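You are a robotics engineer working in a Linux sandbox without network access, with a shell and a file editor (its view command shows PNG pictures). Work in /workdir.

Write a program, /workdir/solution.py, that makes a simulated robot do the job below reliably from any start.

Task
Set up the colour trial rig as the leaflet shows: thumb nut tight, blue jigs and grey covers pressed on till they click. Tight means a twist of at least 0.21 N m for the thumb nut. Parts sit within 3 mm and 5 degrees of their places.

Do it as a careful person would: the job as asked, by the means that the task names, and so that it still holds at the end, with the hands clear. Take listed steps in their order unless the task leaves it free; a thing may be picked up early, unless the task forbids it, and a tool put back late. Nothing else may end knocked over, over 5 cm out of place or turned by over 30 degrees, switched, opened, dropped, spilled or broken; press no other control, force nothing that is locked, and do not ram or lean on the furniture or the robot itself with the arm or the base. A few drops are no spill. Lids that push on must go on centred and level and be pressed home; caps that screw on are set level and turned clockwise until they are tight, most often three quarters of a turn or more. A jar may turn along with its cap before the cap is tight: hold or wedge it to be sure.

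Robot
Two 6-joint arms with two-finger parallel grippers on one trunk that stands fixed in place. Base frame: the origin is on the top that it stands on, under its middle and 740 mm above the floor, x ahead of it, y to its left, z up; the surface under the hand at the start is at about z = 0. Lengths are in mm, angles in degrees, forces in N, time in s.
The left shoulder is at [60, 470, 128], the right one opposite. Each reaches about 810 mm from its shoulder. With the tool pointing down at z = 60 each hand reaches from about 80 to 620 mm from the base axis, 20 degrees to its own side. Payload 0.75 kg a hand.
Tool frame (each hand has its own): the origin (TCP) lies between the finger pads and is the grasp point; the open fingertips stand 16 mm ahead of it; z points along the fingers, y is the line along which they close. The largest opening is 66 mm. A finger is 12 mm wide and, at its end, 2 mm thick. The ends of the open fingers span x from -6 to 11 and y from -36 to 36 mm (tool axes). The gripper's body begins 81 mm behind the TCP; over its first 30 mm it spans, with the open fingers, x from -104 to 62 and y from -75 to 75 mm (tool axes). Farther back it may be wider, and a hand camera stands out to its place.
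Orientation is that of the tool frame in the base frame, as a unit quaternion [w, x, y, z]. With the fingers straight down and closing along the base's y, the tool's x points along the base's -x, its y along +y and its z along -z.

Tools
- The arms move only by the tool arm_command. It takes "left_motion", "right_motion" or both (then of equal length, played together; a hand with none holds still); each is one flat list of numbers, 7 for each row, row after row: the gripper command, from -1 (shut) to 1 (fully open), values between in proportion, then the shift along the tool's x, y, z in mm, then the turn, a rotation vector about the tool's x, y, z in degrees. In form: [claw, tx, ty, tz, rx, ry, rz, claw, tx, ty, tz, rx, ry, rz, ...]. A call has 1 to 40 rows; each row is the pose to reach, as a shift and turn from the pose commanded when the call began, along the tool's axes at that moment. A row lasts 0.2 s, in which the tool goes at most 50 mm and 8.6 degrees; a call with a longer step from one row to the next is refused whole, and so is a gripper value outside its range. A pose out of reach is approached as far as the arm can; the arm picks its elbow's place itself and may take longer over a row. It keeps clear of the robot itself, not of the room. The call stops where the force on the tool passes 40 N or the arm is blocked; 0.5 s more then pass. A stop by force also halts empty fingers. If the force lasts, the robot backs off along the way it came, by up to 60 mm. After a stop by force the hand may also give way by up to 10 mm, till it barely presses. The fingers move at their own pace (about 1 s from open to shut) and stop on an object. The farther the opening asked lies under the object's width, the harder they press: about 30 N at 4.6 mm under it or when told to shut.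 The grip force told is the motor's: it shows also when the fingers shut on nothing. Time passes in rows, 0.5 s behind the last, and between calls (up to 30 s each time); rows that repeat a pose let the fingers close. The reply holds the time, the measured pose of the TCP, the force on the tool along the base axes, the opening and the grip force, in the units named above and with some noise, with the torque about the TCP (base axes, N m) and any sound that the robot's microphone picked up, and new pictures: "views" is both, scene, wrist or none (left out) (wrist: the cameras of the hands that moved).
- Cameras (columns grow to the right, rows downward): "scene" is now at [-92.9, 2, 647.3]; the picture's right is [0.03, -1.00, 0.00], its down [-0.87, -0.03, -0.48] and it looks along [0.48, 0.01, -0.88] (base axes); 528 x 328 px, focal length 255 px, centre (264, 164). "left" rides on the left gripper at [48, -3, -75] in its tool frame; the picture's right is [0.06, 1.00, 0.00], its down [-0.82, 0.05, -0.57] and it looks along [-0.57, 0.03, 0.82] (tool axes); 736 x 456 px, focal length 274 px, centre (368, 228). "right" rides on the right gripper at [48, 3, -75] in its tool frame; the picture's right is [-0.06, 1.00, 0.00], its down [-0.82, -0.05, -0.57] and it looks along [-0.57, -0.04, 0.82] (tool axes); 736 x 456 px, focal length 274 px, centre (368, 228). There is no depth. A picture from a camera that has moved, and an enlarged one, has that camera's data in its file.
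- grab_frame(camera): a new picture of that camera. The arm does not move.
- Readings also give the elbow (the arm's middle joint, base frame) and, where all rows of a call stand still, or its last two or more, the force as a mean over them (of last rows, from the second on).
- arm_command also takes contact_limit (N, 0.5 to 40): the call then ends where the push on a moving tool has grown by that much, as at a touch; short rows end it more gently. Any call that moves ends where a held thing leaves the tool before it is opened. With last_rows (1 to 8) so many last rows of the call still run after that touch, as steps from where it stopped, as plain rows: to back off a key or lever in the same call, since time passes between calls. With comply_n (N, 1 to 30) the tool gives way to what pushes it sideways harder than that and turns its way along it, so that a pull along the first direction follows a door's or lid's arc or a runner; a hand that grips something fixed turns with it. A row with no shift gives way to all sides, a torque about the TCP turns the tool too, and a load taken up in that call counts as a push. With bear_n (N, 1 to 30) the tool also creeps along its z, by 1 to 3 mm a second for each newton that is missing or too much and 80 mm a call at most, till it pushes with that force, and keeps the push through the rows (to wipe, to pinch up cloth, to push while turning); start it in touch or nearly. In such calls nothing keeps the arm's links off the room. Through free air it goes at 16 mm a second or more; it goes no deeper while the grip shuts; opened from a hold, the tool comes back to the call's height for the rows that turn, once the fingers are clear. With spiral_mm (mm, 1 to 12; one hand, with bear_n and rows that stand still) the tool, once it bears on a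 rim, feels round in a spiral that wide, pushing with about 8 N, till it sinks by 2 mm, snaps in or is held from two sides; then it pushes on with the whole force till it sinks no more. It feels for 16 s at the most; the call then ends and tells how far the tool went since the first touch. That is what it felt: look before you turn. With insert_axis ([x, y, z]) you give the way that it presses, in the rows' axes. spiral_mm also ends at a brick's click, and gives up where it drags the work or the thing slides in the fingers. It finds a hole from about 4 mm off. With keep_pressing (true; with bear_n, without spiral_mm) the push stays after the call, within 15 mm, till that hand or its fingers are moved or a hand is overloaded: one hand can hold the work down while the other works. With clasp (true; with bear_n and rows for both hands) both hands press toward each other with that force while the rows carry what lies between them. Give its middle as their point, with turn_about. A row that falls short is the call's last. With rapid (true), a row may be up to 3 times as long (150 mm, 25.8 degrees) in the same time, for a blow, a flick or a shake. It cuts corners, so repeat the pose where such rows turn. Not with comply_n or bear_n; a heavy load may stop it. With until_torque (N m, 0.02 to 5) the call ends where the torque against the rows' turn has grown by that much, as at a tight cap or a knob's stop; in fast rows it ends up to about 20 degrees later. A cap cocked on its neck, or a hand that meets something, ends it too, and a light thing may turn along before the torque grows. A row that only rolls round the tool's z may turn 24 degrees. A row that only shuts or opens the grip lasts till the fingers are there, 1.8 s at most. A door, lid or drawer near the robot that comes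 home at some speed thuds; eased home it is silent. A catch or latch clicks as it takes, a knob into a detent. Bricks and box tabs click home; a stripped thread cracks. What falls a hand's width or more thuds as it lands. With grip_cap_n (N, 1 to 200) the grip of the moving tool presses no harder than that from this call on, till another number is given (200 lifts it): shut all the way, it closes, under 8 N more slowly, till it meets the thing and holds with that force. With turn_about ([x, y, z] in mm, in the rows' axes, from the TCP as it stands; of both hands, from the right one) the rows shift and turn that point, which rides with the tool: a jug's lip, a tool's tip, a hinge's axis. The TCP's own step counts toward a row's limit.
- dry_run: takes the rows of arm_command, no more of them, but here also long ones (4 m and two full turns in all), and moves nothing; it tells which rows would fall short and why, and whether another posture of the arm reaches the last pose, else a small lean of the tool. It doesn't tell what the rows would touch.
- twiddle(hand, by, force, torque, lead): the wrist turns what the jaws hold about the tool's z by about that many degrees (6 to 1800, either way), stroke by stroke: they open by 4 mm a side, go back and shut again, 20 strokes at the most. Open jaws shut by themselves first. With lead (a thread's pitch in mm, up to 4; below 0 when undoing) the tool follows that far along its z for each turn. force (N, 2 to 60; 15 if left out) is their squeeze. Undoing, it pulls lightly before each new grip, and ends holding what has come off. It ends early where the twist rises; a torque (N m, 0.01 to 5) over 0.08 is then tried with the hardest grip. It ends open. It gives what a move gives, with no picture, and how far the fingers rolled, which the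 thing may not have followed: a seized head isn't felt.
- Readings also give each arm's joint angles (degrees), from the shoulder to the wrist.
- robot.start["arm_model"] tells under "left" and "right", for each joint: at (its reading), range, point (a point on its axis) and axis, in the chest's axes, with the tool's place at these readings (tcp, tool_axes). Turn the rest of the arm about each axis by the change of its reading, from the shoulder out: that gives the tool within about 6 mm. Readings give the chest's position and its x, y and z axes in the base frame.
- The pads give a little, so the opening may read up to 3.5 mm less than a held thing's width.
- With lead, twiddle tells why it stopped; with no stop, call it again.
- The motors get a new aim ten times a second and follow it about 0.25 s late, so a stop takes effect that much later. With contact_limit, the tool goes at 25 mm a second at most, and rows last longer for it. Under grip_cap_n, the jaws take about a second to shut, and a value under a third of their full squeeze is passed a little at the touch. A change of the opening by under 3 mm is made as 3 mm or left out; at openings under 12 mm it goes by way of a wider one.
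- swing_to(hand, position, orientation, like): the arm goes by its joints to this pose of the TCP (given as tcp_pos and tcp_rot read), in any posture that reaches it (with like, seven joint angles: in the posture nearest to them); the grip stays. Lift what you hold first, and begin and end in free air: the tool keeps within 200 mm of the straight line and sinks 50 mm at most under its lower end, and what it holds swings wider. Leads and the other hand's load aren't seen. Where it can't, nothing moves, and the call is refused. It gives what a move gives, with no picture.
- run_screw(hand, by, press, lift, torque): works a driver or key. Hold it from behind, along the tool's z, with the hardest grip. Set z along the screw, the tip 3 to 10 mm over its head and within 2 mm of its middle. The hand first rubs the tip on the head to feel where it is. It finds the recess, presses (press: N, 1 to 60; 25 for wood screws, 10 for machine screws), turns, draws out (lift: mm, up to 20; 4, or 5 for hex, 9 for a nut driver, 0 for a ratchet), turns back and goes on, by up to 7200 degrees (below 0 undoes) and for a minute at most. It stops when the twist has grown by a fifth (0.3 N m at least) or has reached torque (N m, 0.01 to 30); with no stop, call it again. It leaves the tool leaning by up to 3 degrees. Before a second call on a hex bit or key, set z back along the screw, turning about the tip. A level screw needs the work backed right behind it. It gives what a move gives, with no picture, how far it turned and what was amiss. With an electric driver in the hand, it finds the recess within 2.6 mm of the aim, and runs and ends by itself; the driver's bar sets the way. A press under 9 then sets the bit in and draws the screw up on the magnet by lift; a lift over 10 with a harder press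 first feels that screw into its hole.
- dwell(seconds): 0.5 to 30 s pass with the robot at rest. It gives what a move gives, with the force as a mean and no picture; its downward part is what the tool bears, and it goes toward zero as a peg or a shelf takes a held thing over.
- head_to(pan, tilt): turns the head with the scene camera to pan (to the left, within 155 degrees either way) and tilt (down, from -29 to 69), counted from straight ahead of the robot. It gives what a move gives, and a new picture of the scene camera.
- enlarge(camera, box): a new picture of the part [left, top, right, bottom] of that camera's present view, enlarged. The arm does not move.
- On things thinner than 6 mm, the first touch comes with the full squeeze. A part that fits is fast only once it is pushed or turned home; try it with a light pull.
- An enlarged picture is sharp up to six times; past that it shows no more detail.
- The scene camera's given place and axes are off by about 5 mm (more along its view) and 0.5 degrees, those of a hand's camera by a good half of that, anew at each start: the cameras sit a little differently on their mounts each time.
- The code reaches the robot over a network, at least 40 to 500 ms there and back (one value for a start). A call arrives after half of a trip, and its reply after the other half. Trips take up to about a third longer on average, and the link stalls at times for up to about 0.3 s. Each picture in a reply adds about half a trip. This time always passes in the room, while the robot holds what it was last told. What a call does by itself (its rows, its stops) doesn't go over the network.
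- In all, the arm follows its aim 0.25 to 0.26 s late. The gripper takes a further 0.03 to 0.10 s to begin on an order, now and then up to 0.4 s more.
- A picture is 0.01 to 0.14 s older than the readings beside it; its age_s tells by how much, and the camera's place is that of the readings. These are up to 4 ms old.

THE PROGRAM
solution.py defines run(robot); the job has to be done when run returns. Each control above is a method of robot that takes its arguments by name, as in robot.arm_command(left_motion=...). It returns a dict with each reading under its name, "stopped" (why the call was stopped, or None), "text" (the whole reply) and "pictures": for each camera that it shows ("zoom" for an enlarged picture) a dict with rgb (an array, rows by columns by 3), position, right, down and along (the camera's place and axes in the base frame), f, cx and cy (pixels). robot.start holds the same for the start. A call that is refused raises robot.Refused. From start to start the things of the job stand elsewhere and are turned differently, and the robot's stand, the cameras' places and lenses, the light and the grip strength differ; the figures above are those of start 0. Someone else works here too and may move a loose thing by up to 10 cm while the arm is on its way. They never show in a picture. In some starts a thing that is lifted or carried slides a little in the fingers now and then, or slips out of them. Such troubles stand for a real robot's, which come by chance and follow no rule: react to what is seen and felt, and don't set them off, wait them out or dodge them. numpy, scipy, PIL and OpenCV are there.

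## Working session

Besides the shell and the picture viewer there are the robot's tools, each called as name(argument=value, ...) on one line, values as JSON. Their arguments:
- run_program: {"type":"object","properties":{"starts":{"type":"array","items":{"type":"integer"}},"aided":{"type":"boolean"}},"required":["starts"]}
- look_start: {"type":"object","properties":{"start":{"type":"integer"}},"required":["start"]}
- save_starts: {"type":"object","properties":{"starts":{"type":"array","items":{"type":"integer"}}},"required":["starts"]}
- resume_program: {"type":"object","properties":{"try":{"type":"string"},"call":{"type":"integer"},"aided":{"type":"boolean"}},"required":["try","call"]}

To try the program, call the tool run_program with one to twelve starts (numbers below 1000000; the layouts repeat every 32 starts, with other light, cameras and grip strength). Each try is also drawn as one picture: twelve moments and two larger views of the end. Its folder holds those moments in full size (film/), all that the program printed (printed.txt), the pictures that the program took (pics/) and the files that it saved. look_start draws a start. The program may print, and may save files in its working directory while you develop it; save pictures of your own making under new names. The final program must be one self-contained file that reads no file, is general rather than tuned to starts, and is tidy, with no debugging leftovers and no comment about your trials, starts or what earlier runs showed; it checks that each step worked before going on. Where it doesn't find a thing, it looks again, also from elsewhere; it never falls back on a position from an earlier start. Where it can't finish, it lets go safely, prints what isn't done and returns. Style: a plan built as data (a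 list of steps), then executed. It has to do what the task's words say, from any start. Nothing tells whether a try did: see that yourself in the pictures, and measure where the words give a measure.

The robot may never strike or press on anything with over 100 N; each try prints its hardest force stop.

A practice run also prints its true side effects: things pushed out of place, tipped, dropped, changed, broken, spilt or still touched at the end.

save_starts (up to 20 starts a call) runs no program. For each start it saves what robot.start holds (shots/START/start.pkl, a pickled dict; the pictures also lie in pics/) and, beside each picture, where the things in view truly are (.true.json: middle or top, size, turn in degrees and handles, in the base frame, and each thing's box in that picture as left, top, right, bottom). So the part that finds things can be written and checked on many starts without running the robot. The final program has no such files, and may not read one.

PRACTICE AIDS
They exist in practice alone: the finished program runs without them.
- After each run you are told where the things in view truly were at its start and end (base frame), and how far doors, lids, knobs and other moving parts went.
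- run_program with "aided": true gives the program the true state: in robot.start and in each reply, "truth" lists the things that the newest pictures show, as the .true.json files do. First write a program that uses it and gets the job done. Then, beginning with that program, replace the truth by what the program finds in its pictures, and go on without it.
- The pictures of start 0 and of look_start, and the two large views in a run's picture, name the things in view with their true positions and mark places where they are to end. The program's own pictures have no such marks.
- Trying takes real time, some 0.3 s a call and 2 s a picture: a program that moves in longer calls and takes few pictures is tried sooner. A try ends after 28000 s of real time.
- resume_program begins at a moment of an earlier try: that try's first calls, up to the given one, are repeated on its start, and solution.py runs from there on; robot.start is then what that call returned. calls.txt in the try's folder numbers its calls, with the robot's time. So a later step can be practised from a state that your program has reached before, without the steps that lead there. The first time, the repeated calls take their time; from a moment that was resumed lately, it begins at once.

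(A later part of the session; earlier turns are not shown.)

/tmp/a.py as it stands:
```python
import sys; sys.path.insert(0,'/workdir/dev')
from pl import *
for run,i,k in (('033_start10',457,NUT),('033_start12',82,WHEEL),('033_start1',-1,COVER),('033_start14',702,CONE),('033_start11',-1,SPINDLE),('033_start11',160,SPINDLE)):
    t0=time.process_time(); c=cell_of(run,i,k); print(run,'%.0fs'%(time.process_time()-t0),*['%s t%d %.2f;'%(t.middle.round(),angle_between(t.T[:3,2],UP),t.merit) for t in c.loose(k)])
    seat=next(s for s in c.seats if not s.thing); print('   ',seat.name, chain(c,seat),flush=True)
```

```bash
cd /workdir; cat src/k_assembly.py src/l_plan.py; cat dev/harness.py
```

```text
# --------------------------------------------------------------------------
# Checking the parts on the rig
# --------------------------------------------------------------------------

LEANS = (0, 10, -10, 20, -20, 30, -30)
HOLDS = {JIG: [g for along in (15, -15) for g in from_above(88, 4, 20, (0, 180), LEANS, along)],
         COVER: from_above(19, 5, 25.2, (0, 180), LEANS)}  # for turning and pressing a part on its seat
SURE, UNSURE = (1, 1, 0.6, 0.3, 0.3, 4), (1.5, 1.5, 4, 1.5, 1.5, 4)


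class Seat:
    """A place on the rig. On its way down the part may land on a rim at the heights catches, and stops at rest.
    A part that sits on another has that one's seat as its host."""

    def __init__(self, name, kind, T, catches, rest=0.0, host=None):
        self.name, self.kind, self.T, self.catches, self.rest, self.host = name, kind, T, catches, rest, host
        self.thing, self.clicks_before, self.done = None, 0, set()

    def redo(self, action):
        self.done = {step for step in self.done if step.action is not action}

    def turn(self, angle):
        """Notes that the part has turned on its spindle."""
        for seat in filter(None, (self, self.host)):
            seat.thing.T = seat.thing.T @ rz(angle)

    def vacate(self):
        """Counts the part as loose again, and its steps as undone."""
        self.thing.seat, self.thing, self.done = None, None, set()


def sight(cell, seat, view, expected, sigma):
    """Fits a part on the rig; it may have been turned, or have stuck on its way down. None if it does not show clearly."""
    def clarity(found):
        return found.support * min(found.count / 45, 1)

    found = cell.refit(seat.thing, view, sigma, expected)
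    if found.support < 0.7:
        changes = [shift(z=catch - seat.rest) for catch in seat.catches]
        changes += [inv(expected) @ slid(seat.kind.shape, expected, view, 5, cell.neighbours(seat.thing))]
        changes += [rz(yaw) for yaw in range(-80, 81, 10) if yaw and seat.kind in HOLDS]
        best = max((cell.refit(seat.thing, view, sigma, expected @ change) for change in changes), key=clarity)
        found = best if clarity(best) > max(found.support + 0.15, 0.65) else found
    return found.T if clarity(found) > (0.3 if sigma is SURE and found.support > 0.75 else 0.55) else None


def locate(cell, seat, view):
    """The pose of a part on the rig, as the hand that took the view has to go by."""
    expected = cell.drift(view) @ seat.thing.T
    seen = sight(cell, seat, view, expected, SURE)
    seen = expected if seen is None else seen
    turn, top = heading((inv(expected) @ seen)[:3, 0]), seat.kind.shape.points[:, 2].max() * UP
    seat.turn(turn)
    if abs(turn) > 8:
        seat.redo(turn_round)
        raise Trouble("the %s has been turned" % seat.name)
    return shift(*apply(seen, top)[:2], (apply(expected, top) - top)[2]) @ rz(heading(seen[:3, 0]))


def inspect(cell, seat, slanted=False):
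    """Makes sure that a part is on its seat, from where the hand is or else from other sides. Returns its height over it."""
    thing, goal, T = seat.thing, cell.rig.T @ seat.T, None
    here = [cell.at_work] if cell.at_work and not slanted else []
    for arm in itertools.chain(here, cell.visit(thing, 3)):
        view = cell.view(arm)
        drift = cell.drift(view)
        seen = sight(cell, seat, view, drift @ thing.T, UNSURE)
        if seen is None:
            continue
        T, ray = inv(drift) @ seen, unit(apply(seen, thing.shape.centre) - view.eye)
        off = apply(T, thing.shape.centre) - apply(goal, thing.shape.centre)
        off -= ray * (off[:2] @ ray[:2]) / (ray[:2] @ ray[:2] + 0.05)  # distance is what a picture tells least well
        if np.hypot(*off[:2]) < 3.5 and -5 < off[2] < seat.rest + 5 and angle_between(T[:3, 2], UP) < 6:
            seat.turn(heading((inv(thing.T) @ T)[:3, 0]))
            return off[2]
    seat.vacate()
    if T is None:
        cell.forget(thing)
    else:
        thing.T = T
    raise Trouble("the %s is not in its place" % seat.name)


# --------------------------------------------------------------------------
# Putting the rig together
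# --------------------------------------------------------------------------

SEARCH = [(0, 0), (0, 0)] + [tuple(ring(radius, 0, n=6)[k, :2]) for radius in (1.3, 2.5) for k in (0, 3, 1, 4, 2, 5)]
PITCH, STROKE, TWIST = 1.25, 165, 0.33


def align(cell, put, seat):
    """Hovers over the seat, measuring both the grip and the rig. Returns the pose that the load is to reach."""
    arm, load = put.arm, put.arm.load
    on_host = seat.host and inv(seat.host.thing.T) @ put.place
    for _ in range(2):
        view = cell.view(arm)
        cell.check_grip(arm, view)
        place = locate(cell, seat.host, view) @ on_host if seat.host else cell.drift(view) @ put.place
        arm.glide(shift(z=seat.catches[0] + 7) @ place @ inv(load.grip), 10)
    return place


def thread_on(arm, seat, place):
    """Lowers the load past each catch, trying a little to the sides where it lands on a rim."""
    def above(height, aside=(0, 0)):
        return shift(*aside, height) @ place @ inv(arm.load.grip)

    for catch in seat.catches:
        for aside in SEARCH:
            if catch == seat.catches[0]:
                arm.settle(above(catch + 3, aside), 0.5, 2)
            else:
                arm.glide(above(catch + 3, aside), 5, free=False)
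            arm.glide(above(catch - 8, aside), 3, free=False)
            if (arm.pose @ arm.load.grip)[2, 3] - place[2, 3] < catch - 3.5:
                break
        else:
            raise Trouble("the %s does not go on" % seat.name)
    arm.glide(above(seat.rest - 1), 5, free=False)


def put_on(cell, seat):
    """Fetches a part and slides it down onto its seat."""
    kind, goal = seat.kind, cell.rig.T @ seat.T
    if seat.host:
        goal = seat.host.thing.T @ inv(seat.host.T) @ seat.T
    goals = [(goal @ rz(yaw), abs(yaw) / 180) for yaw in range(-180, 180, 15)] if kind is JIG else alike(kind, goal)
    put = fetch(cell, kind, goals, seat.catches[0])
    arm, thing = put.arm, put.arm.load.thing
    cell.travel(arm, put.loaded)
    seat.clicks_before = cell.clicks
    try:
        thread_on(arm, seat, align(cell, put, seat))
    except Trouble:
        if arm.holds():
            if seat.host:
                seat.host.redo(turn_round)
            raise
    let_go(put)
    thing.T, thing.seat, seat.thing = shift(z=seat.rest) @ (goal if seat.host else put.place), seat, thing
    inspect(cell, seat)


def upright(arm, point, roll):
    """The posture with the tool straight down at a point, and the wrist rolled clockwise by so much."""
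    return np.r_[arm.posture(shift(*point) @ rz(heading(point - arm.shoulder)) @ DOWN)[:5], roll * arm.side]


def over_nut(cell, seat):
    """Brings the open fingers round the nut, with the wrist wound back. Returns the arm and its TCP's place."""
    point = seat.thing.T[:3, 3] + (FINGERTIP + 1.5) * UP
    arm = min(cell.arms, key=lambda a: np.linalg.norm(point - a.shoulder))
    cell.travel(arm, upright(arm, point + 60 * UP, -STROKE), 42)
    point[:2] = locate(cell, seat, cell.view(arm))[:2, 3]
    close_in(arm, arm.tool(upright(arm, point, -STROKE)), 60)
    return arm, point


def off_nut(arm):
    arm.set_opening(42)
    arm.glide(shift(z=60) @ arm.pose, 12)


def set_height(cell, seat, height):
    seat.thing.T[2, 3] = (cell.rig.T @ seat.T)[2, 3] + np.clip(height, 0, seat.rest)


def run_down(cell, seat):
    """Turns the nut with a light grip, stroke by stroke, till it meets the shield."""
    arm, point = over_nut(cell, seat)
    lowest = (cell.rig.T @ seat.T)[2, 3] + FINGERTIP + 1.5
    for _ in range(10):
        arm.set_opening(0, most=12)
        point[2] = max(point[2] - PITCH * STROKE / 180, lowest)
        try:
            arm.sweep([upright(arm, point, STROKE)], free=False, until_torque=0.12)
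        except Stopped:
            break
        arm.set_opening(42)
        arm.sweep([upright(arm, point, -STROKE)])
    set_height(cell, seat, point[2] - lowest)
    off_nut(arm)
    height = inspect(cell, seat, slanted=True)
    set_height(cell, seat, height)
    if height > 2.5:
        raise Trouble("the thumb nut is not down")


def tighten(cell, seat):
    """Twists the nut with a firm grip, a little at a time, till the wrist feels that it is tight."""
    arm, point = over_nut(cell, seat)
    arm.set_opening(0)
    for roll in np.arange(2 - STROKE, 0, 2):
        arm.follow([upright(arm, point, roll)], free=False)
        if -arm.moment @ arm.pose[:3, 2] >= TWIST:
            set_height(cell, seat, 0)
            off_nut(arm)
            return
    seat.redo(run_down)
    raise Trouble("the thumb nut is not tight")


def stances_at(cell, thing):
    """The stances in which a hand can take hold of a part on its seat."""
    obstacles = cell.obstacles(thing)
    found = [stance(arm, thing, grasp, thing.T, obstacles, None) for arm in cell.arms for grasp in HOLDS[thing.kind]]
    for hold in filter(None, found):
        hold.cost += hold.grasp.cost
        yield hold


def strokes(cell, thing, turns):
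    """Ways to turn a seated part by one of some angles, or as far as an arm can: (cost, angle, first and last stance)."""
    obstacles = cell.obstacles(thing)
    for first, turn in itertools.product(stances_at(cell, thing), turns):
        arm, grasp = first.arm, first.grasp
        angles, last = [], arm.solve(thing.T @ grasp.T)
        for angle in np.linspace(0, turn, int(abs(turn) / 6) + 2)[1:]:
            q = arm.solve(thing.T @ rz(angle) @ grasp.T, 6)
            if q is None or np.abs(q - last).max() > 25 or obstacles.clearance(arm, q, first.opening, reach=3) < 3:
                break
            angles, last = [angle] + angles, q
        for angle in angles:
            end = stance(arm, thing, grasp, thing.T @ rz(angle), obstacles, None)
            if end:
                yield abs(turn - angle) / 6 + max(first.cost, end.cost + grasp.cost), angle, first, end
                break


def take_hold(cell, seat, hold, force):
    """Grips a part on its seat. Returns the part's pose as that hand sees it."""
    arm = hold.arm
    arm.tried.append(hold.tool)
    cell.travel(arm, hold.empty, hold.opening)
    seen = locate(cell, seat, cell.view(arm))
    close_in(arm, seen @ hold.grasp.T, np.linalg.norm(hold.way(hold.empty)))
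    arm.set_opening(0, most=force)
    if abs(arm.width - hold.grasp.width) > 4:
        raise Trouble("the %s was missed" % seat.name)
    return seen


def turn_round(cell, seat):
    """Looks at a jig or a cover, and turns it on its spindle till it points as in the leaflet."""
    thing, goal = seat.thing, cell.rig.T @ seat.T
    for _ in range(8):
        inspect(cell, seat)
        off = heading((inv(thing.T) @ goal)[:3, 0])
        if abs(off) < 2:
            return
        turns = [off] + [off - 360 * np.sign(off)] * int(abs(off) > 120)
        best = min(strokes(cell, thing, turns), key=lambda option: option[0], default=None)
        if best is None:
            break
        _, _, first, end = best
        arm, grasp = first.arm, first.grasp
        seen = take_hold(cell, seat, first, 15)
        turn = best[1] + heading((inv(thing.T) @ first.place)[:3, 0])
        arm.follow([arm.posture(seen @ rz(turn * share) @ grasp.T) for share in eased(abs(turn) / 6)], free=False)
        seat.turn(turn)
        let_go(end)
    raise Trouble("the %s is turned wrongly" % seat.name)


def press_home(cell, seat):
    """Holds a part firmly and presses it down, harder and harder till it clicks; else it is to be put on anew."""
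    for _ in range(2):
        if cell.clicks > seat.clicks_before:
            break
        hold = min(stances_at(cell, seat.thing), key=lambda option: option.cost, default=None)
        if hold is None:
            raise Trouble("no way to press the %s" % seat.name)
        arm = hold.arm
        take_hold(cell, seat, hold, 200)
        q, start = arm.q, arm.pose[:3, 3]
        with contextlib.suppress(Stopped):
            for force in range(4, 46, 3):
                arm.follow([q], free=False, push=(0, 0, -force), rest=2)
                if cell.clicks > seat.clicks_before or np.linalg.norm(arm.pose[:3, 3] - start) > 9:
                    break
        arm.follow([arm.q], free=False)
        let_go(hold)
    if cell.clicks == seat.clicks_before:
        seat.vacate()
        raise Trouble("the %s has not clicked" % seat.name)
    set_height(cell, seat, 0)
# --------------------------------------------------------------------------
# The plan
# --------------------------------------------------------------------------

CORNERS = dict(zip(("far left", "near left", "far right", "near right"), PINS))
ATTEMPTS = 6
Step = collections.namedtuple("Step", "title action seat")


def find_rig(cell, _):
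    """Folds the arms away and looks over the table, from other angles too if the base does not show."""
    for arm in cell.arms:
        arm.sweep([cell.parking(arm)])
    for pan in (0, -20, 20):
        cell.survey(pan)
        if cell.rig:
            return
    raise Trouble("the base is not to be seen")


def calibrate(cell, _):
    for arm in reversed(cell.arms):
        if not arm.calibrated:
            cell.calibrate(arm)
    if not all(arm.calibrated for arm in cell.arms):
        raise Trouble("the hands' cameras do not find the base")
    cell.park()
    cell.align_scene()


def make_room(cell, _):
    """Moves aside the parts that the growing rig would shut in."""
    for _ in range(6):
        cell.examine_doubtful()
        move = clearing(cell, hemmed_in(cell))
        if move is None:
            return
        carry_out(cell, move)


def stand_clear(cell, _):
    cell.park()


def make_seats():
    def four(name, kind, height, catches, rest=0.0, hosts=(None,) * 4):
        return [Seat("%s %s" % (corner, name), kind, shift(*at, height) @ rz(-90), catches, rest, host)
                for (corner, at), host in zip(CORNERS.items(), hosts)]

    jigs = four("jig", JIG, 80.3, (30.7,), 0.7)
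    return [Seat("drive wheel", WHEEL, shift(z=30), (62, 25)), *four("spindle", SPINDLE, 30, (22,)),
            Seat("spray shield", SHIELD, shift(z=55), (56, 37, 26)), Seat("thumb nut", NUT, shift(z=74), (18,), 7.5),
            *four("cone", CONE, 57.3, (54, 23)), *jigs, *four("cover", COVER, 151.6, (29,), 1, jigs)]


def make_plan(seats):
    base = Seat("base", BASE, np.eye(4), ())
    fastening = {NUT: [("run down", run_down), ("tighten", tighten)],
                 JIG: [("turn", turn_round), ("press home", press_home), ("straighten", turn_round)],
                 COVER: [("press home", press_home), ("straighten", turn_round)]}
    plan = [Step("find the base", find_rig, base), Step("calibrate the hands", calibrate, base),
            Step("make room round the base", make_room, base)]
    plan += [Step("%s the %s" % (verb, seat.name), action, seat)
             for seat in seats for verb, action in [("put on", put_on)] + fastening.get(seat.kind, [])]
    plan += [Step("check the %s" % seat.name, turn_round, seat) for seat in seats if seat.kind is COVER]
    return plan + [Step("take the hands clear", stand_clear, base)]


def recover(cell):
    """Brings the hands to safety after a trouble, and looks at the table anew."""
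    for _ in range(3):
        try:
            make_safe(cell)
            cell.survey()
            return
        except (Trouble, cell.robot.Refused, ValueError) as trouble:
            print("While recovering:", trouble)


def run(robot):
    seats = make_seats()
    cell, plan, failures = Cell(robot, seats), make_plan(seats), collections.Counter()
    while True:
        undone = [step for step in plan if step not in step.seat.done]
        if not undone or failures[undone[0]] == ATTEMPTS:
            break
        step = undone[0]
        try:
            step.action(cell, step.seat)
            step.seat.done.add(step)
            for arm in cell.arms:
                arm.tried.clear()
        except (Trouble, robot.Refused, ValueError) as trouble:
            print("Could not %s: %s." % (step.title, trouble))
            failures[step] += 1
            recover(cell)
    print("Not done: %s." % "; ".join(step.title for step in undone) if undone else "The rig is set up.")
import pickle,os,time,base64,zlib,sys,re,traceback
np.set_printoptions(precision=2,suppress=True,linewidth=190)
LOG=[]; OUT=open('trace.txt','w'); NCALL=[0]; T00=time.process_time()
def say(*a): print('[%d]'%NCALL[0],*a,file=OUT,flush=True)
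class Proxy:
    def __init__(s,r): s.r=r; s.start=r.start; s.Refused=r.Refused; s.truth={}
    def __getattr__(s,n):
        f=getattr(s.r,n)
        def g(**k):
            NCALL[0]+=1; o=f(**k)
            extra={x:o[x] for x in o if not(x.startswith(('left','right','chest','head')) or x in('text','pictures','clock','stopped','truth','taken','stops so far'))}
            if n!='enlarge' and (o.get('stopped') or extra) or 'out of reach' in o['text']: say('   !!',n,o.get('stopped'),extra,'OOR' if 'out of reach' in o['text'] else '')
            if n in('twiddle',) or re.search('click|thud|sound|crack',o['text']): say('   TEXT',' | '.join(l for l in o['text'].split('\n') if not l.startswith(('left_','right_','chest','head ','truth')))[:600])
            if n=='grab_frame' and NCALL[0]<19: say('KEYS',list(o))
            if o.get('truth'): TRUTH[:]=o['truth']
            return o
        return g
TRUTH=[]
def short(T):
    return '(%.1f %.1f %.1f | tilt %.1f yaw %.1f)'%(*T[:3,3],angle_between(T[:3,2],UP),heading(T[:3,0]))
def overlay(tag,view,items):
    im=view.rgb.copy()
    for shape,T,col in items:
        P=outline(shape,T,view,3.0)[0]
        for u,v in view.project(apply(T,P)): im[int(v),int(u)]=col
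    cv2.putText(im,'%d %s'%(NCALL[0],tag),(3,14),0,0.5,(255,255,0),1,cv2.LINE_AA)
    cv2.imwrite('v_%04d_%s.jpg'%(NCALL[0],tag.replace(' ','_')),im[...,::-1],[cv2.IMWRITE_JPEG_QUALITY,88])
def wrapm(cls,name):
    def deco(h):
        f=getattr(cls,name); setattr(cls,name,lambda s,*a,**k:h(f,s,*a,**k))
    return deco
def wrapf(name):
    def deco(h):
        if name in globals(): f=globals()[name]; globals()[name]=lambda *a,**k:h(f,*a,**k)
    return deco
@wrapm(Arm,'follow')
def _(f,s,path,*a,**k):
    try: f(s,path,*a,**k)
    finally:
        G=s.tool(path[-1]); P=s.pose; e=to_twist(inv(G)@P)
        say('  %s n=%d to'%(s.name[0],len(path)),G[:3,3].round(1),'err',(P[:3,3]-G[:3,3]).round(1),'%.1fdeg'%np.linalg.norm(e[3:]),'F',s.force.round(0),'Mz %.2f'%s.moment[2],'w %.1f'%s.width,k.get('push',''))
MOT=[]
@wrapm(Arm,'send')
def _(f,s,aims,*a,**k):
    c=s.command; j=s.joints; r=False
    try: f(s,aims,*a,**k); r=True
    finally: MOT.append(dict(call=NCALL[0],arm=s.name,step=inv(c)@aims[-1],j0=j,j=s.joints,ok=r,stand=s.stand,force=s.force,n=len(aims),load=s.load and s.load.thing.kind.name,clock=s.reply['clock']))
@wrapm(Arm,'learn')
def _(f,s,goal,lead,travel):
    MOT[-1].update(goal=goal-s.offsets,lead=lead,travel=travel); f(s,goal,lead,travel)
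@wrapm(Arm,'set_opening')
def _(f,s,o,*a,**k):
    P=s.pose; r=f(s,o,*a,**k); say('  open %.1f -> %.1f  %.0fN moved'%(o,s.width,s.squeeze),(s.pose[:3,3]-P[:3,3]).round(1)); return r
def listing(s): return [(t.kind.name,t.T,t.seat and t.seat.name,t.merit,t.seen_close) for t in s.things]
@wrapm(Cell,'view')
def _(f,s,arm):
    v=f(s,arm); LOG.append(dict(call=NCALL[0],arm=arm.name,jpg=cv2.imencode('.png',v.rgb)[1],T=v.T,f=v.f,c=v.c,tool=arm.pose,width=arm.width,load=arm.load and (arm.load.thing.kind.name,arm.load.grip),things=listing(s),truth=list(TRUTH),upset=[k.name for k in s.upset])); return v
@wrapm(Cell,'take_stock')
def _(f,s,view,centre=None,radius=np.inf):
    before={t:t.middle for t in s.things}; t0=time.process_time(); r=f(s,view,centre,radius)
    L=[t for t in s.loose() if centre is None or t not in before or np.linalg.norm(t.middle-centre)<radius]
    say(' stock %.1fs'%(time.process_time()-t0),'; '.join('%s %.2f %s t%.0f %s'%(t.kind.name.split()[-1],t.merit,t.middle.round().astype(int),angle_between(t.T[:3,2],UP),'d%.1f'%np.linalg.norm(t.middle-before[t]) if t in before else 'NEW') for t in L),*['GONE '+t.kind.name for t in before if t not in s.things])
    overlay('stock',view,[(t.shape,t.T,(0,255,0) if t.merit else (255,0,0)) for t in L])
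    if centre is None: LOG.append(dict(call=NCALL[0],arm='scene',jpg=cv2.imencode('.jpg',view.rgb,[cv2.IMWRITE_JPEG_QUALITY,97])[1],T=view.T,f=view.f,c=view.c,things=listing(s),upset=[k.name for k in s.upset]))
    return r
FITS=[]
@wrapm(Cell,'refit')
def _(f,s,thing,view,*a,**k):
    F=f(s,thing,view,*a,**k); FITS.append(F); return F
@wrapf('sight')
def _(f,cell,seat,view,expected,sigma):
    FITS.clear(); T=f(cell,seat,view,expected,sigma); F=next((x for x in FITS if x.T is T),FITS[0]); c=seat.thing.shape.centre
    say(' sight',seat.name,'%.2f n=%d'%(F.support,F.count),'NONE' if T is None else 'WIDE' if F is not FITS[0] else '',short(F.T),'moved',(apply(F.T,c)-apply(expected,c)).round(1)); overlay('sight',view,[(seat.thing.shape,F.T,(0,255,0) if T is not None else (255,0,0))]); return T
@wrapm(Cell,'check_grip')
def _(f,s,arm,view,*a,**k):
    g=arm.load.grip
    try: F=f(s,arm,view,*a,**k)
    except Trouble: overlay('gripfail',view,[(arm.load.shape,arm.pose@g,(255,0,0))]); raise
    say(' grip %.2f n=%d'%(F.support,F.count),'change',to_twist(arm.load.grip@inv(g)).round(1)); sc,view.screens=view.screens,[]; overlay('grip',view,[(arm.load.shape,F.T,(0,255,0))]); view.screens=sc; return F
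@wrapm(Cell,'drift')
def _(f,s,view,*a,**k):
    D=f(s,view,*a,**k); say(' drift',to_twist(inv(s.rig.T)@D@s.rig.T).round(2)); return D
@wrapf('next_move')
def _(f,*a,**k):
    t0=time.process_time(); m=f(*a,**k); say('MOVE none') if m is None else say('MOVE %.1fs'%(time.process_time()-t0),m.thing.kind.name,m.thing.middle.round(),m.pick.arm.name,'final' if m.final else 'to %s'%short(m.put.place),'cost %.1f grasp %d'%(m.cost,m.thing.kind.grasps.index(m.pick.grasp)),'open',m.pick.opening,m.put.opening,m.pick.empty.round(0),m.put.loaded.round(0)); return m
@wrapf('carry_out')
def _(f,cell,m):
    if not m.final: say('CARRY',m.thing.kind.name,m.pick.arm.name,'grasp',m.thing.kind.grasps.index(m.pick.grasp),short(m.pick.place),'to',short(m.put.place))
    return f(cell,m)
@wrapf('inspect')
def _(f,cell,seat,*a,**k):
    r=f(cell,seat,*a,**k); say('INSPECT',seat.name,'h %.1f yaw %.1f'%(r,heading(seat.thing.T[:3,0])),[(t['centre'],t['yaw'],t['tilt']) for t in truly(seat.kind.name,seat.thing.middle) if np.linalg.norm(t['centre']-seat.thing.middle)<25]); return r
KINDS={k.name:k for k in list(globals().values()) if isinstance(k,Kind)}
def snapshot(cell,tag,extra=None):
    st=dict(call=NCALL[0],arms=[{k:v for k,v in a.__dict__.items() if k not in('robot','reply','load')} for a in cell.arms],things=listing(cell),clutter=cell.clutter.astype('f2'),at=cell.at_work and cell.at_work.name,upset=[k.name for k in cell.upset],scene_error=cell.scene_error,extra=extra)
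    pickle.dump(st,open('state_%04d_%s.pkl'%(NCALL[0],tag.replace(' ','_')),'wb')); say('== state',tag,'cpu %.0f'%(time.process_time()-T00))
def restore(robot,st,seats):
    cell=Cell.__new__(Cell); cell.robot=robot; cell.arms=[]; cell.sightings=[]; cell.scene=None
    for d in st['arms']: a=Arm.__new__(Arm); a.__dict__.update(d); a.robot=robot; a.load=None; cell.arms.append(a)
    cell.things=[]
    for n,T,seat,merit,close in st['things']:
        t=Thing(KINDS[n],T,merit); t.seen_close=close; cell.things.append(t)
        if seat: t.seat=next(x for x in seats if x.name==seat); t.seat.thing=t
    cell.rig=next(t for t in cell.things if t.kind is BASE); cell.clutter=st['clutter'].astype(float); cell.at_work=next((a for a in cell.arms if a.name==st['at']),None); NCALL[0]=st['call']
    cell.upset={KINDS[n] for n in st['upset']}; cell.scene_error=st['scene_error']
    return cell
def finish(): pickle.dump(MOT,open('mot.pkl','wb')); pickle.dump(LOG,open('log.pkl','wb')); OUT.flush()
STATE=None
def truly(name,near=None):
    L=[t for t in TRUTH if name in t['name']]
    if near is not None: L=sorted(L,key=lambda t:np.linalg.norm(np.array(t['centre'])[:len(near)]-near))[:1]
    return [{k:v for k,v in t.items() if k not in('name','box')} for t in L]

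def wrap_step(name):
    f=globals()[name]
    def g(cell,seat):
        say('STEP',name,seat.name,'cpu %.0f'%(time.process_time()-T00))
        try: f(cell,seat)
        except Exception as e: say('TROUBLE',e,'@',[(x.name,x.lineno) for x in traceback.extract_tb(e.__traceback__) if x.name not in('_','<lambda>','g')][-4:]); raise
        if 0: say('  TRUE',[(t['centre'],t['yaw'],t['tilt'],t['foot_top_z']) for t in truly(seat.kind.name,seat.thing.middle) if np.linalg.norm(t['centre']-seat.thing.middle)<25])
    globals()[name]=g
for n in 'find_rig calibrate make_room put_on run_down tighten turn_round press_home check_rig stand_clear'.split():
    if n in globals(): wrap_step(n)
run0=run; print0=print; NP=[0]
def print(*a,**k):
    if 'file' in k: return print0(*a,**k)
    say('PRINT',*a); NP[0]+=1; t=' '.join(map(str,a))
    if NP[0]<5 or t.startswith(('Not done','The rig')): print0(t[:90])
def run(robot):
    try: run0(Proxy(robot))
    except Exception: say('CRASH',traceback.format_exc()); print0(traceback.format_exc()[-300:])
    finish()
```

```bash
cd /workdir; cat src/e_arm.py src/f_calibration.py; cat dev/n1.py dev/cr.py dev/reg.py
```

```text
# --------------------------------------------------------------------------
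# The arms
# --------------------------------------------------------------------------

JOINT_LOW = np.array([-175, -104, 2, -175, -105, -175.0])
JOINT_HIGH = np.array([175, 70, 178, 175, 126, 175.0])
JOINT_STIFFNESS = np.array([43, 265, 227, 10.4, 37, 10.4])  # N m per radian
JOINT_PLAY = np.array([0.12, 1.1, 0.39, 0.11, 0.15, 0.135])  # half the dead band of friction, degrees
UPPER_ARM, FOREARM, WRIST_TO_TCP = (59.55, 0, 300), 300, 199.7
FULL_OPENING, THINNEST = 66.0, 0.25


class Trouble(Exception):
    """A step did not go as meant."""


class Stopped(Trouble):
    """The robot ended a move before its last row."""


class Arm:
    """One arm: its kinematics, its calibration and moves that allow for its friction."""

    def __init__(self, robot, name):
        self.robot, self.name = robot, name
        self.side = 1 if name == "right" else -1
        self.shoulder = np.array([60.0, -470.0 * self.side, 128.0])
        self.offsets, self.stand, self.clicks = np.zeros(6), np.zeros(3), 0
        self.read(robot.start)
        self.mount = inv(self.tool(self.joints)) @ camera_pose(robot.start["pictures"][name])
        self.given_mount = self.mount
        self.command = self.tool(self.joints)
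        self.sag = np.zeros(6)
        self.doubt = np.diag(np.square(np.r_[3, 3, 3, 1, 1, 1, 0.05, 0.3, 0.3, 0.15, 0.15, 0.1]))
        self.opening = FULL_OPENING
        self.calibrated = False
        self.load = None
        self.tried = []  # the tool poses at which the present step has worked on a thing

    # Kinematics

    def frames(self, q):
        s = self.side
        waist = shift(*(self.shoulder + self.stand)) @ rz(s * q[0])
        shoulder = waist @ ry(q[1])
        elbow = shoulder @ shift(*UPPER_ARM) @ ry(q[2])
        forearm = elbow @ shift(z=FOREARM) @ rz(s * q[3])
        wrist = forearm @ ry(q[4])
        return waist, shoulder, elbow, forearm, wrist, wrist @ rz(s * q[5]) @ shift(z=WRIST_TO_TCP)

    def tool(self, q):
        return self.frames(q)[-1]

    def jacobian(self, q):
        """The TCP's shift (mm) and turn (degrees), in base axes, for a degree of each joint."""
        frames, s = self.frames(q), self.side
        axes = np.array([F[:3, k] * sign for F, k, sign in zip(frames, (2, 1, 1, 2, 1, 2), (s, 1, 1, s, 1, s))])
        levers = frames[-1][:3, 3] - np.array([F[:3, 3] for F in frames])
        return np.vstack([np.radians(np.cross(axes, levers)).T, axes.T])

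    def solve(self, T, margin=4.0):
        """The joint angles for a tool pose, or None where it is out of comfortable reach."""
        w = T[:3, 3] - T[:3, 2] * WRIST_TO_TCP - self.shoulder - self.stand
        upper, crank = np.linalg.norm(UPPER_ARM), np.arctan2(UPPER_ARM[0], UPPER_ARM[2])
        cosine = (w @ w - upper ** 2 - FOREARM ** 2) / (2 * upper * FOREARM)
        if abs(cosine) > np.cos(np.radians(3 * margin)) or np.hypot(w[0], w[1]) < 20 * margin:
            return None
        bend = np.arccos(cosine)
        lean = np.arctan2(np.hypot(w[0], w[1]), w[2]) - np.arctan2(FOREARM * np.sin(bend), upper + FOREARM * cosine)
        waist, lift, elbow = heading(w), np.degrees(lean - crank), np.degrees(bend + crank)
        M = (rz(waist) @ ry(lift + elbow))[:3, :3].T @ T[:3, :3]
        q = np.array([self.side * waist, lift, elbow, self.side * heading(M[:, 2]), angle_between(M[:, 2], UP),
                      self.side * heading((-M[2, 0], M[2, 1]))])
        inside = np.all((q - self.offsets > JOINT_LOW + margin) & (q - self.offsets < JOINT_HIGH - margin))
        return q if inside and q[4] > 4 * margin else None

    def posture(self, T):
        q = self.solve(T, 0.5)
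        if q is None:
            raise Trouble("the %s arm cannot reach" % self.name)
        return q

    def sameness(self, T):
        """How much of what was tried lies near a tool pose."""
        return sum(np.exp(-np.square(np.linalg.norm((T - other)[:3], axis=0) / (0.35, 0.35, 0.35, 25)).sum())
                   for other in self.tried)

    # Readings

    def read(self, reply):
        name = self.name
        q = np.delete(reply[name + "_joint angles"], 2)
        w, x, y, z = reply[name + "_tcp_rot"]
        T, J = self.tool(q), self.jacobian(q) / np.array([0.12, 0.12, 0.12, 0.08, 0.08, 0.08])[:, None]
        turn = Rotation.from_quat([x, y, z, w]) * Rotation.from_matrix(T[:3, :3]).inv()
        gap = np.r_[(reply[name + "_tcp_pos"] + self.stand - T[:3, 3]) / 0.12, turn.as_rotvec(degrees=True) / 0.08]
        self.joints = q + np.linalg.solve(J.T @ J + np.eye(6) / 0.04 ** 2, J.T @ gap)
        self.width = reply[name + "_gripper_width"]
        self.squeeze = reply[name + "_grasp_force"]
        self.force = np.array(reply.get(name + "_mean force", reply[name + "_wrist_force"]))
        self.moment = np.array(reply[name + "_moment"])
        self.reply = reply
        self.listen(reply)

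    def listen(self, reply):
        self.clicks += any(sound in str(reply.get("heard")) for sound in ("snap", "click"))

    @property
    def q(self):
        return self.joints + self.offsets

    @property
    def pose(self):
        return self.tool(self.q)

    # Motion

    def send(self, aims, opening=None, **options):
        """Plays a list of poses as rows."""
        self.opening = self.opening if opening is None else float(np.clip(opening, 0, FULL_OPENING))
        poses = []
        for last, aim in zip([self.command] + aims, aims):
            step = to_twist(inv(last) @ aim)
            count = int(max(np.linalg.norm(step[:3]) / 46, np.linalg.norm(step[3:]) / 8.2)) + 1
            poses += [last @ from_twist(step * (k + 1) / count) for k in range(count)]
        for first in range(0, len(poses), 40):
            part, origin = poses[first:first + 40], inv(self.command)
            rows = [[2 * self.opening / FULL_OPENING - 1, *to_twist(origin @ T)] for T in part]
            self.read(self.robot.arm_command(**{self.name + "_motion": np.ravel(rows).tolist()}, **options))
            if self.reply["stopped"] or "out of reach" in self.reply["text"]:
                self.lose_track(5)
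                raise Stopped("the %s arm stopped: %s" % (self.name, self.reply["stopped"] or "out of reach"))
            self.command = part[-1]
            self.blur(0.37, 0.12)

    def lever(self):
        """How a twist about the shoulder shows at the commanded TCP."""
        A = np.eye(6)
        A[:3, 3:] = np.radians(np.cross(np.eye(3), self.command[:3, 3] - self.shoulder)).T
        return A

    def blur(self, mm, degrees):
        spread = np.linalg.inv(self.lever()) * np.repeat((mm, degrees), 3)
        self.doubt[:6, :6] += spread @ spread.T

    def lose_track(self, mm):
        """The robot has changed its command by itself, to about one that holds the tool where it is."""
        self.command = self.tool(self.joints - self.droop(self.q) + self.sag)
        self.doubt[:6, :], self.doubt[:, :6] = 0, 0
        self.blur(mm, mm / 6)

    def learn(self, goal, lead, travel):
        """A Kalman step: a miss is put down to the command having drifted, and to the joints' sag."""
        self.doubt[6:, 6:] += np.diag(np.square(min(travel, 60) * np.array([0, 0.6, 0.6, 0.6, 0.6, 0.2]) / 1000))
        H = np.c_[np.linalg.solve(self.jacobian(self.joints), self.lever()), -np.eye(6)]
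        noise = 0.04 + self.dead_band(goal) * np.where(np.abs(lead) == 1, 0.03, 0.8)
        gain = self.doubt @ H.T @ np.linalg.inv(H @ self.doubt @ H.T + np.diag(noise ** 2))
        change = gain @ (self.q - goal)
        self.doubt -= gain @ H @ self.doubt
        self.command = about(self.shoulder, from_twist(change[:6])) @ self.command
        self.sag += change[6:]

    def dead_band(self, q):
        """How far each joint's aim has to lead before it moves; the shoulder's grows with its load."""
        upper, fore = np.radians(q[1]), np.radians(q[1] + q[2])
        load = 0.66 * np.sin(upper) + 0.115 * np.cos(upper) + 0.355 * np.sin(fore)
        return JOINT_PLAY * [1, max(abs(load), 0.25), 1, 1, 1, 1]

    def droop(self, q):
        """How far the weight of the arm bends each joint away from its aim."""
        upper, fore, T = np.radians(q[1]), np.radians(q[1] + q[2]), self.tool(q)
        by_hand, by_camera = np.cross(T[:3, [2, 0]].T, -UP) @ self.jacobian(q)[3:]
        by_arm = (0, 0.97 * np.sin(upper) + 0.12 * np.cos(upper) + 0.47 * np.sin(fore), 0.35 * np.sin(fore), 0, 0, 0)
        return by_arm + by_hand * (0, 0.1, 0.07, 0.41, -0.3, 0) - by_camera * (0, 0, 0, 0.1, 0, 0.2)

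    def follow(self, path, opening=None, free=True, push=(0, 0, 0), rest=1, **options):
        """Goes through true joint angles, aiming past each by the friction and by a wanted push."""
        trail, aims = [self.q] * 3 + list(path), []
        for q, earlier in zip(path, trail):
            load = np.degrees(np.degrees(self.jacobian(q)[:3].T) @ push / 1000 / JOINT_STIFFNESS)
            lead = np.clip((load if np.any(push) else q - earlier) / 0.04, -1, 1)
            aims.append(self.tool(q - self.offsets - self.droop(q) + self.sag + self.dead_band(q) * lead + load))
        self.send(aims + aims[-1:] * rest, opening, **options)
        if free:
            self.learn(path[-1], lead, np.abs(path[-1] - trail[0])[1:5].max())

    def line(self, T, step=25.0):
        """Joint angles along the straight way to T, slowing down at the end."""
        start = self.pose
        twist = to_twist(inv(start) @ T)
        rows = max(np.linalg.norm(twist[:3]) / step, np.linalg.norm(twist[3:]) / 7)
        path = [self.posture(start @ from_twist(twist * share)) for share in eased(rows)]
        if np.abs(np.diff([self.q] + path, axis=0)).max() > 40:
            raise Trouble("the %s wrist cannot follow" % self.name)
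        return path

    def glide(self, T, step=25.0, **options):
        self.follow(self.line(T, step), **options)

    def draw(self, way):
        """Shifts the tool along a straight way, or as much of it as is in reach."""
        goals = [shift(*(way * share)) @ self.pose for share in np.linspace(1, 0.3, 8)]
        self.glide(next((T for T in goals if self.solve(T, 1.5) is not None), goals[0]), 12)

    def sweep(self, stops, **options):
        """Goes by the joints through a list of postures."""
        path, last = [], self.q
        for q in stops:
            along = [self.tool(p) for p in np.linspace(last, q, 9)]
            steps = np.array([to_twist(inv(a) @ b) for a, b in zip(along, along[1:])])
            rows = 8 * max(np.linalg.norm(steps[:, :3], axis=1).max() / 40, np.linalg.norm(steps[:, 3:], axis=1).max() / 7.5)
            path += [last + (q - last) * share for share in eased(rows)]
            last = q
        self.follow(path, **options)

    def settle(self, T, across, along, tries=4):
        """Corrects the tool's place by the readings, till it is within so many mm across and along the vertical."""
        for _ in range(tries):
            error = self.pose[:3, 3] - T[:3, 3]
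            if np.hypot(*error[:2]) < across and abs(error[2]) < along:
                return
            self.glide(T)

    def set_opening(self, opening, most=200):
        self.send([self.command] * 3, opening, grip_cap_n=most)

    def limbs(self):
        """The arm's bulk, as (shape, pose) pairs."""
        frames = self.frames(self.q)
        return [(LIMB, frames[1]), (LIMB, frames[2]), (PALM, frames[-1])]

    def picture(self):
        reply = self.robot.grab_frame(camera=self.name)
        self.listen(reply)
        return reply["pictures"][self.name]

    def holds(self):
        """Whether the load is still between the fingers."""
        self.read(self.robot.dwell(seconds=0.5))
        return self.load is not None and self.width > self.load.origin.grasp.width - 7


def eased(rows):
    """Shares of a way of so many rows, with shorter steps at both ends."""
    if rows < 0.15:
        return np.ones(1)
    count = int(np.ceil(rows))
    steps = np.r_[[0.5] * (count > 1), np.ones(max(count - 1, 1)), 0.45, 0.12]
    return np.cumsum(steps) / steps.sum()


# --------------------------------------------------------------------------
# Hand cameras, and calibration of the arms by what they see
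# --------------------------------------------------------------------------

GAZE = unit([-0.36, 0, 0.93])  # a line of sight in the tool's axes that the fingers leave free


def hand_view(arm, picture):
    """The picture of a hand camera, with the fingers masked."""
    view = View(picture, arm.pose @ arm.mount)
    mask = np.zeros(view.blocked.shape, np.uint8)
    for finger in finger_points(arm.width):
        edges = np.vstack([np.linspace(a, b, 8) for a in finger for b in finger])
        world = apply(arm.pose, edges)
        pixels = view.project(world[view.depth(world) > 15]).astype(np.int32)
        cv2.fillConvexPoly(mask, cv2.convexHull(pixels), 1)
    grow = int((4 if arm.calibrated else 12) * view.f / 274) * 2 + 1
    view.blocked = cv2.dilate(mask, np.ones((grow, grow), np.uint8)) > 0
    return view


def gazing(arm, target, distance, azimuth, tilt, roll):
    """The tool pose that looks at a point from a side, with the camera rolled about its line of sight."""
    T = rz(azimuth) @ ry(tilt) @ rz(roll) @ DOWN @ swing(GAZE, UP)
    return shift(*(target - apply(T, arm.mount[:3, 3] + GAZE * distance))) @ T


def seek_landmark(shape, T, view, reach):
    """Finds a large shape although the camera may be turned by some degrees."""
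    fits = []
    for roll in (0, -3.5, 3.5) if reach > 20 else (0,):
        guess = about(view.eye, from_twist(np.r_[0, 0, 0, view.T[:3, 2] * roll])) @ T
        middle = view.project(apply(guess, shape.centre))
        moved = middle + best_offset(shape, guess, view, reach)
        guess = about(view.eye, swing(view.rays(middle), view.rays(moved))) @ guess
        fits.append(fit(shape, guess, [view], [15, 15, 15, 5, 5, 5], (12, 10, 8, 6, 4, 3, 3)))
    return max(fits, key=lambda found: found.support)


class Sighting:
    """A thing's pose as a hand camera saw it."""

    def __init__(self, arm, joints, thing, view, found):
        self.arm, self.joints, self.thing = arm, joints, thing
        self.seen = inv(view.T) @ found.T
        spread = np.linalg.inv(found.information + np.eye(6) * 1e-4) + np.diag([0.3] * 3 + [0.1] * 3) ** 2
        self.whiten = np.linalg.cholesky(np.linalg.inv(spread)).T

    def misfit(self, offsets, mount, stand, T):
        tool = shift(*(stand - self.arm.stand)) @ self.arm.tool(self.joints + offsets)
        return self.whiten @ to_twist(inv(tool @ mount @ self.seen) @ T)


def adjust(arms, sightings):
    """Finds the joint offsets, the cameras' mounts and the landmarks' poses that explain the sightings."""
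    things = list(dict.fromkeys(s.thing for s in sightings))
    sigma = np.r_[np.tile([1.5, 1, 1, 3, 3, 3, 2.2, 2.2, 2.2, 0.2, 0.2, 0.2, 4, 4, 0.5], len(arms)),
                  np.tile([5, 5, 0.4, 0.08, 0.08, 1], len(things))]

    def unpack(x):
        per_arm, per_thing = x[:15 * len(arms)].reshape(-1, 15), x[15 * len(arms):].reshape(-1, 6)
        return ({arm: (v[:6], arm.given_mount @ from_twist(v[6:12]), v[12:]) for arm, v in zip(arms, per_arm)},
                {thing: thing.surveyed @ from_twist(v) for thing, v in zip(things, per_thing)})

    def misfits(x):
        settings, poses = unpack(x)
        return np.array([s.misfit(*settings[s.arm], poses[s.thing]) for s in sightings])

    x, weights = np.zeros(len(sigma)), np.ones(len(sightings))
    for turn in range(7):
        now = misfits(x)
        if turn < 3:
            J = np.array([(misfits(x + step) - now).ravel() / 0.01 for step in np.eye(len(x)) * 0.01]).T
        if turn > 0:
            weights = 1 / (1 + np.square(now).sum(1) / 25)
        w = np.repeat(weights, 6)
        x -= np.linalg.solve(J.T @ (J * w[:, None]) + np.diag(sigma ** -2.0), J.T @ (w * now.ravel()) + x / sigma ** 2)
    settings, poses = unpack(x)
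    result = np.linalg.norm(misfits(x), axis=1)
    for arm, setting in settings.items():
        arm.offsets, arm.mount, arm.stand = setting
    for thing, T in poses.items():
        thing.T = T
    return result


import sys; sys.path.insert(0,'/workdir/dev')
from dv import *; globals().update(load())
def views(run,calls=None):
    out=[]
    for d in pickle.load(open('/workdir/runs/%s/log.pkl'%run,'rb')):
        if calls is not None and d['call'] not in calls: continue
        v=View(dict(rgb=cv2.imdecode(d['jpg'],1),f=d['f'],cx=d['c'][0],cy=d['c'][1]),d['T']); v.d=d
        if 'tool' in d:
            class A: pose=d['tool']; mount=inv(d['tool'])@d['T']; width=d['width']; calibrated=True
            v.blocked=hand_view(A,dict(rgb=v.rgb,f=v.f,cx=v.c[0],cy=v.c[1])).blocked
        out.append(v)
    return out
KINDS={k.name:k for k in PARTS+FIXTURES}
def things_of(d,seats=None):
    out=[]
    for n,T,seat,m,c in d['things']:
        t=Thing(KINDS[n],T,m); t.seen_close=c; out.append(t)
        if seat: t.seat=next((x for x in seats or [] if x.name==seat),seat)
    return out
def mapim(flat):
    im=np.zeros(GRID.shape[:2]+(3,),'u1'); im[flat.open]=(60,60,60)
    for tag,c in dict(table=(0,90,0),steel=(255,255,255),black=(0,0,200),cover=(200,150,200),jig=(255,120,0),yellow=(255,255,0)).items(): im[flat.maps[tag]]=c
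    return im
np.set_printoptions(precision=2,suppress=True,linewidth=170)
if __name__=='__main__':
    np.set_printoptions(precision=2,suppress=True)
    V=views('023_start0')[1:4]; g=inv(NUT.grasps[0].T); ims=[]
    for r in (14.8,14.4,14.2,14.0):
        sh=Shape([turned([(r,0),(r,15.2)],'brass')],[circle(4.4,15.2),circle(r-.1,15.2)])
        for v in V:
            F=fit(sh,v.d['tool']@g,[v],(2,.6,2,1,3,1),(12,8,6,4,3,3),frame=v.d['tool']); print(r,'%.2f'%F.support,to_twist(inv(v.d['tool'])@F.T@inv(g)))
        ims.append(draw(v,sh,F.T,k=4)[130*4:250*4,310*4:440*4])
    sheet([ims[0],ims[2]],2)
import sys; sys.path.insert(0,'/workdir/dev')
from n1 import *
def crop(run,call,p,r=150,size=340):
    v=views(run,[call])[0]; u=v.project(np.array(p,float)).astype(int); im=cv2.copyMakeBorder(v.rgb,r,r,r,r,0); u=np.clip(u,0,v.size)
    return text(cv2.resize(im[u[1]:u[1]+2*r,u[0]:u[0]+2*r],(size,size),interpolation=cv2.INTER_CUBIC),'%s %d'%(run[4:],call))
def last_scene(run): return [d['call'] for d in pickle.load(open('/workdir/runs/%s/log.pkl'%run,'rb')) if d['arm']=='scene'][-1]
if __name__=='__main__':
    sheet([crop('033_start10',457,(385,-61,66),110),crop('033_start12',82,(309,192,12),110),crop('033_start12',84,(309,192,12)),crop('033_start1',last_scene('033_start1'),(260,-174,13),110),
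     crop('033_start14',702,(415,-190,68),110),crop('033_start14',704,(415,-190,68),200),crop('033_start11',last_scene('033_start11'),(264,548,19),150)],4)
"""replay take_stock on logged hand views; compare with truth.  reg.py SRC RUN..."""
import sys,re,glob as gl; sys.path.insert(0,'/workdir/dev')
import dv
if sys.argv[1]!='src':
    def load(names=None):
        for f in sorted(gl.glob(sys.argv[1]+'/*.py')): exec(compile(open(f).read(),f,'exec'),dv.G)
        return dv.G
    dv.load=load
from n1 import *
HINT=os.environ.get('HINT','1')=='1'
def one(run):
    tr=open('/workdir/runs/%s/trace.txt'%run).read(); calls={int(c) for c in re.findall(r'^\[(\d+)\]  stock',tr,re.M)}; seats=make_seats(); n=bad=0; t0=time.process_time()
    for d in pickle.load(open('/workdir/runs/%s/log.pkl'%run,'rb')):
        if d['call'] not in calls or 'tool' not in d: continue
        v=View(dict(rgb=cv2.imdecode(d['jpg'],1),f=d['f'],cx=d['c'][0],cy=d['c'][1]),d['T'])
        class A: pose=d['tool']; mount=inv(d['tool'])@d['T']; width=d['width']; calibrated=True
        v.blocked=hand_view(A,dict(rgb=v.rgb,f=v.f,cx=v.c[0],cy=v.c[1])).blocked; v.screens=[(TRUNK,np.eye(4))]
        c=Cell.__new__(Cell); c.arms=[]; c.things=things_of(d,seats); c.clutter=np.zeros((0,3)); c.upset={KINDS[k] for k in d['upset']}
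        if not c.loose(): continue
        T=d['tool']; th=min(c.loose(),key=lambda t:np.linalg.norm(np.cross(t.middle-T[:3,3],T[:3,2]))); centre=th.middle
        if np.linalg.norm(np.cross(centre-T[:3,3],T[:3,2]))>45: continue
        if not HINT: c.things.remove(th); c.upset.add(th.kind)
        c.take_stock(v,centre,th.shape.radius+65)
        tru=[t for t in d['truth'] if th.kind.name.split()[-1] in t['name'] and np.linalg.norm(np.array(t['centre'])-centre)<30]
        got=[t for t in c.loose(th.kind) if np.linalg.norm(t.middle-centre)<30 and t.merit>0]; n+=1
        line=re.findall(r'^\[%d\]  stock.*'%d['call'],tr,re.M)[0]; old=[(k,np.array(p.split(),float),int(t)) for k,m,p,t in re.findall(r'(\w+) (\d\.\d\d) \[([^\]]*)\] t(\d+)',line)]
        known=[(t['name'].split()[-1],np.array(t['centre']),t['tilt']) for t in d['truth']]; known+=[o for o in old if not any(k==o[0] and np.linalg.norm(p-o[1])<22 for k,p,t in known)]
        name=th.kind.name.split()[-1]; tru=[(p.round(),t) for k,p,t in known if k==name and np.linalg.norm(p-centre)<30]
        fake=[t for t in c.loose() if t.merit>0 and np.linalg.norm(t.middle-centre)<th.shape.radius+65 and not any(t.kind.name.split()[-1]==k and np.linalg.norm(p-t.middle)<22 for k,p,_ in known)]
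        ok=len(got)==len(tru) and not fake and all(min(abs(angle_between(g.T[:3,2],UP)-t) for p,t in tru)<10 for g in got)
        if not ok: bad+=1; print(run[-7:],d['call'],name,'true',*['%s t%d'%x for x in tru],'got',*['%s t%d %.2f'%(g.middle.round(),angle_between(g.T[:3,2],UP),g.merit) for g in got],*['FAKE %s %s %.2f'%(g.kind.name,g.middle.round(),g.merit) for g in fake],flush=True)
    print(run,n,'views',bad,'bad','%.0fs'%(time.process_time()-t0),flush=True)
for r in sys.argv[2:]: one(r)
```

```bash
cd /workdir; python3 /tmp/a.py; ls runs | tail -30; df -h /workdir | tail -1
```

```text
033_start10 9s [382. -60.  72.] t89 0.93;
    thumb nut NOWAY  2s
033_start12 9s [312. 197.  12.] t0 0.74;
    drive wheel 0:g6 c4->FINAL  0s
033_start1 14s [ 254. -180.   16.] t0 0.90;
    far right cover 0:g2 c3->FINAL  0s
033_start14 7s [ 419. -187.   66.] t0 0.98;
    near right cone 0:g0 c0->FINAL  0s
033_start11 10s [263. 551.  19.] t98 0.74;
    near right spindle 106:g9 c11->12 | 0:g2 c1->FINAL  1s
033_start11 13s [178. 338.  40.] t0 0.85; [223. 427.  40.] t0 0.84; [617. 332.  40.] t0 0.78;
    far left spindle 0:g0 c0->FINAL  0s
027_start0
028_start0
028_start1
028_start2
028_start3
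028_start4
028_start5
028_start6
028_start7
029_start0
029_start14
029_start17
029_start9
030_start10
030_start11
030_start12
030_start13
030_start15
030_start2
030_start5
030_start8
031_start0
032_start0
032_start1
033_start1
033_start10
033_start11
033_start12
033_start14
033_start16
/dev/vda        252G  7.6G   74G  10% /
```

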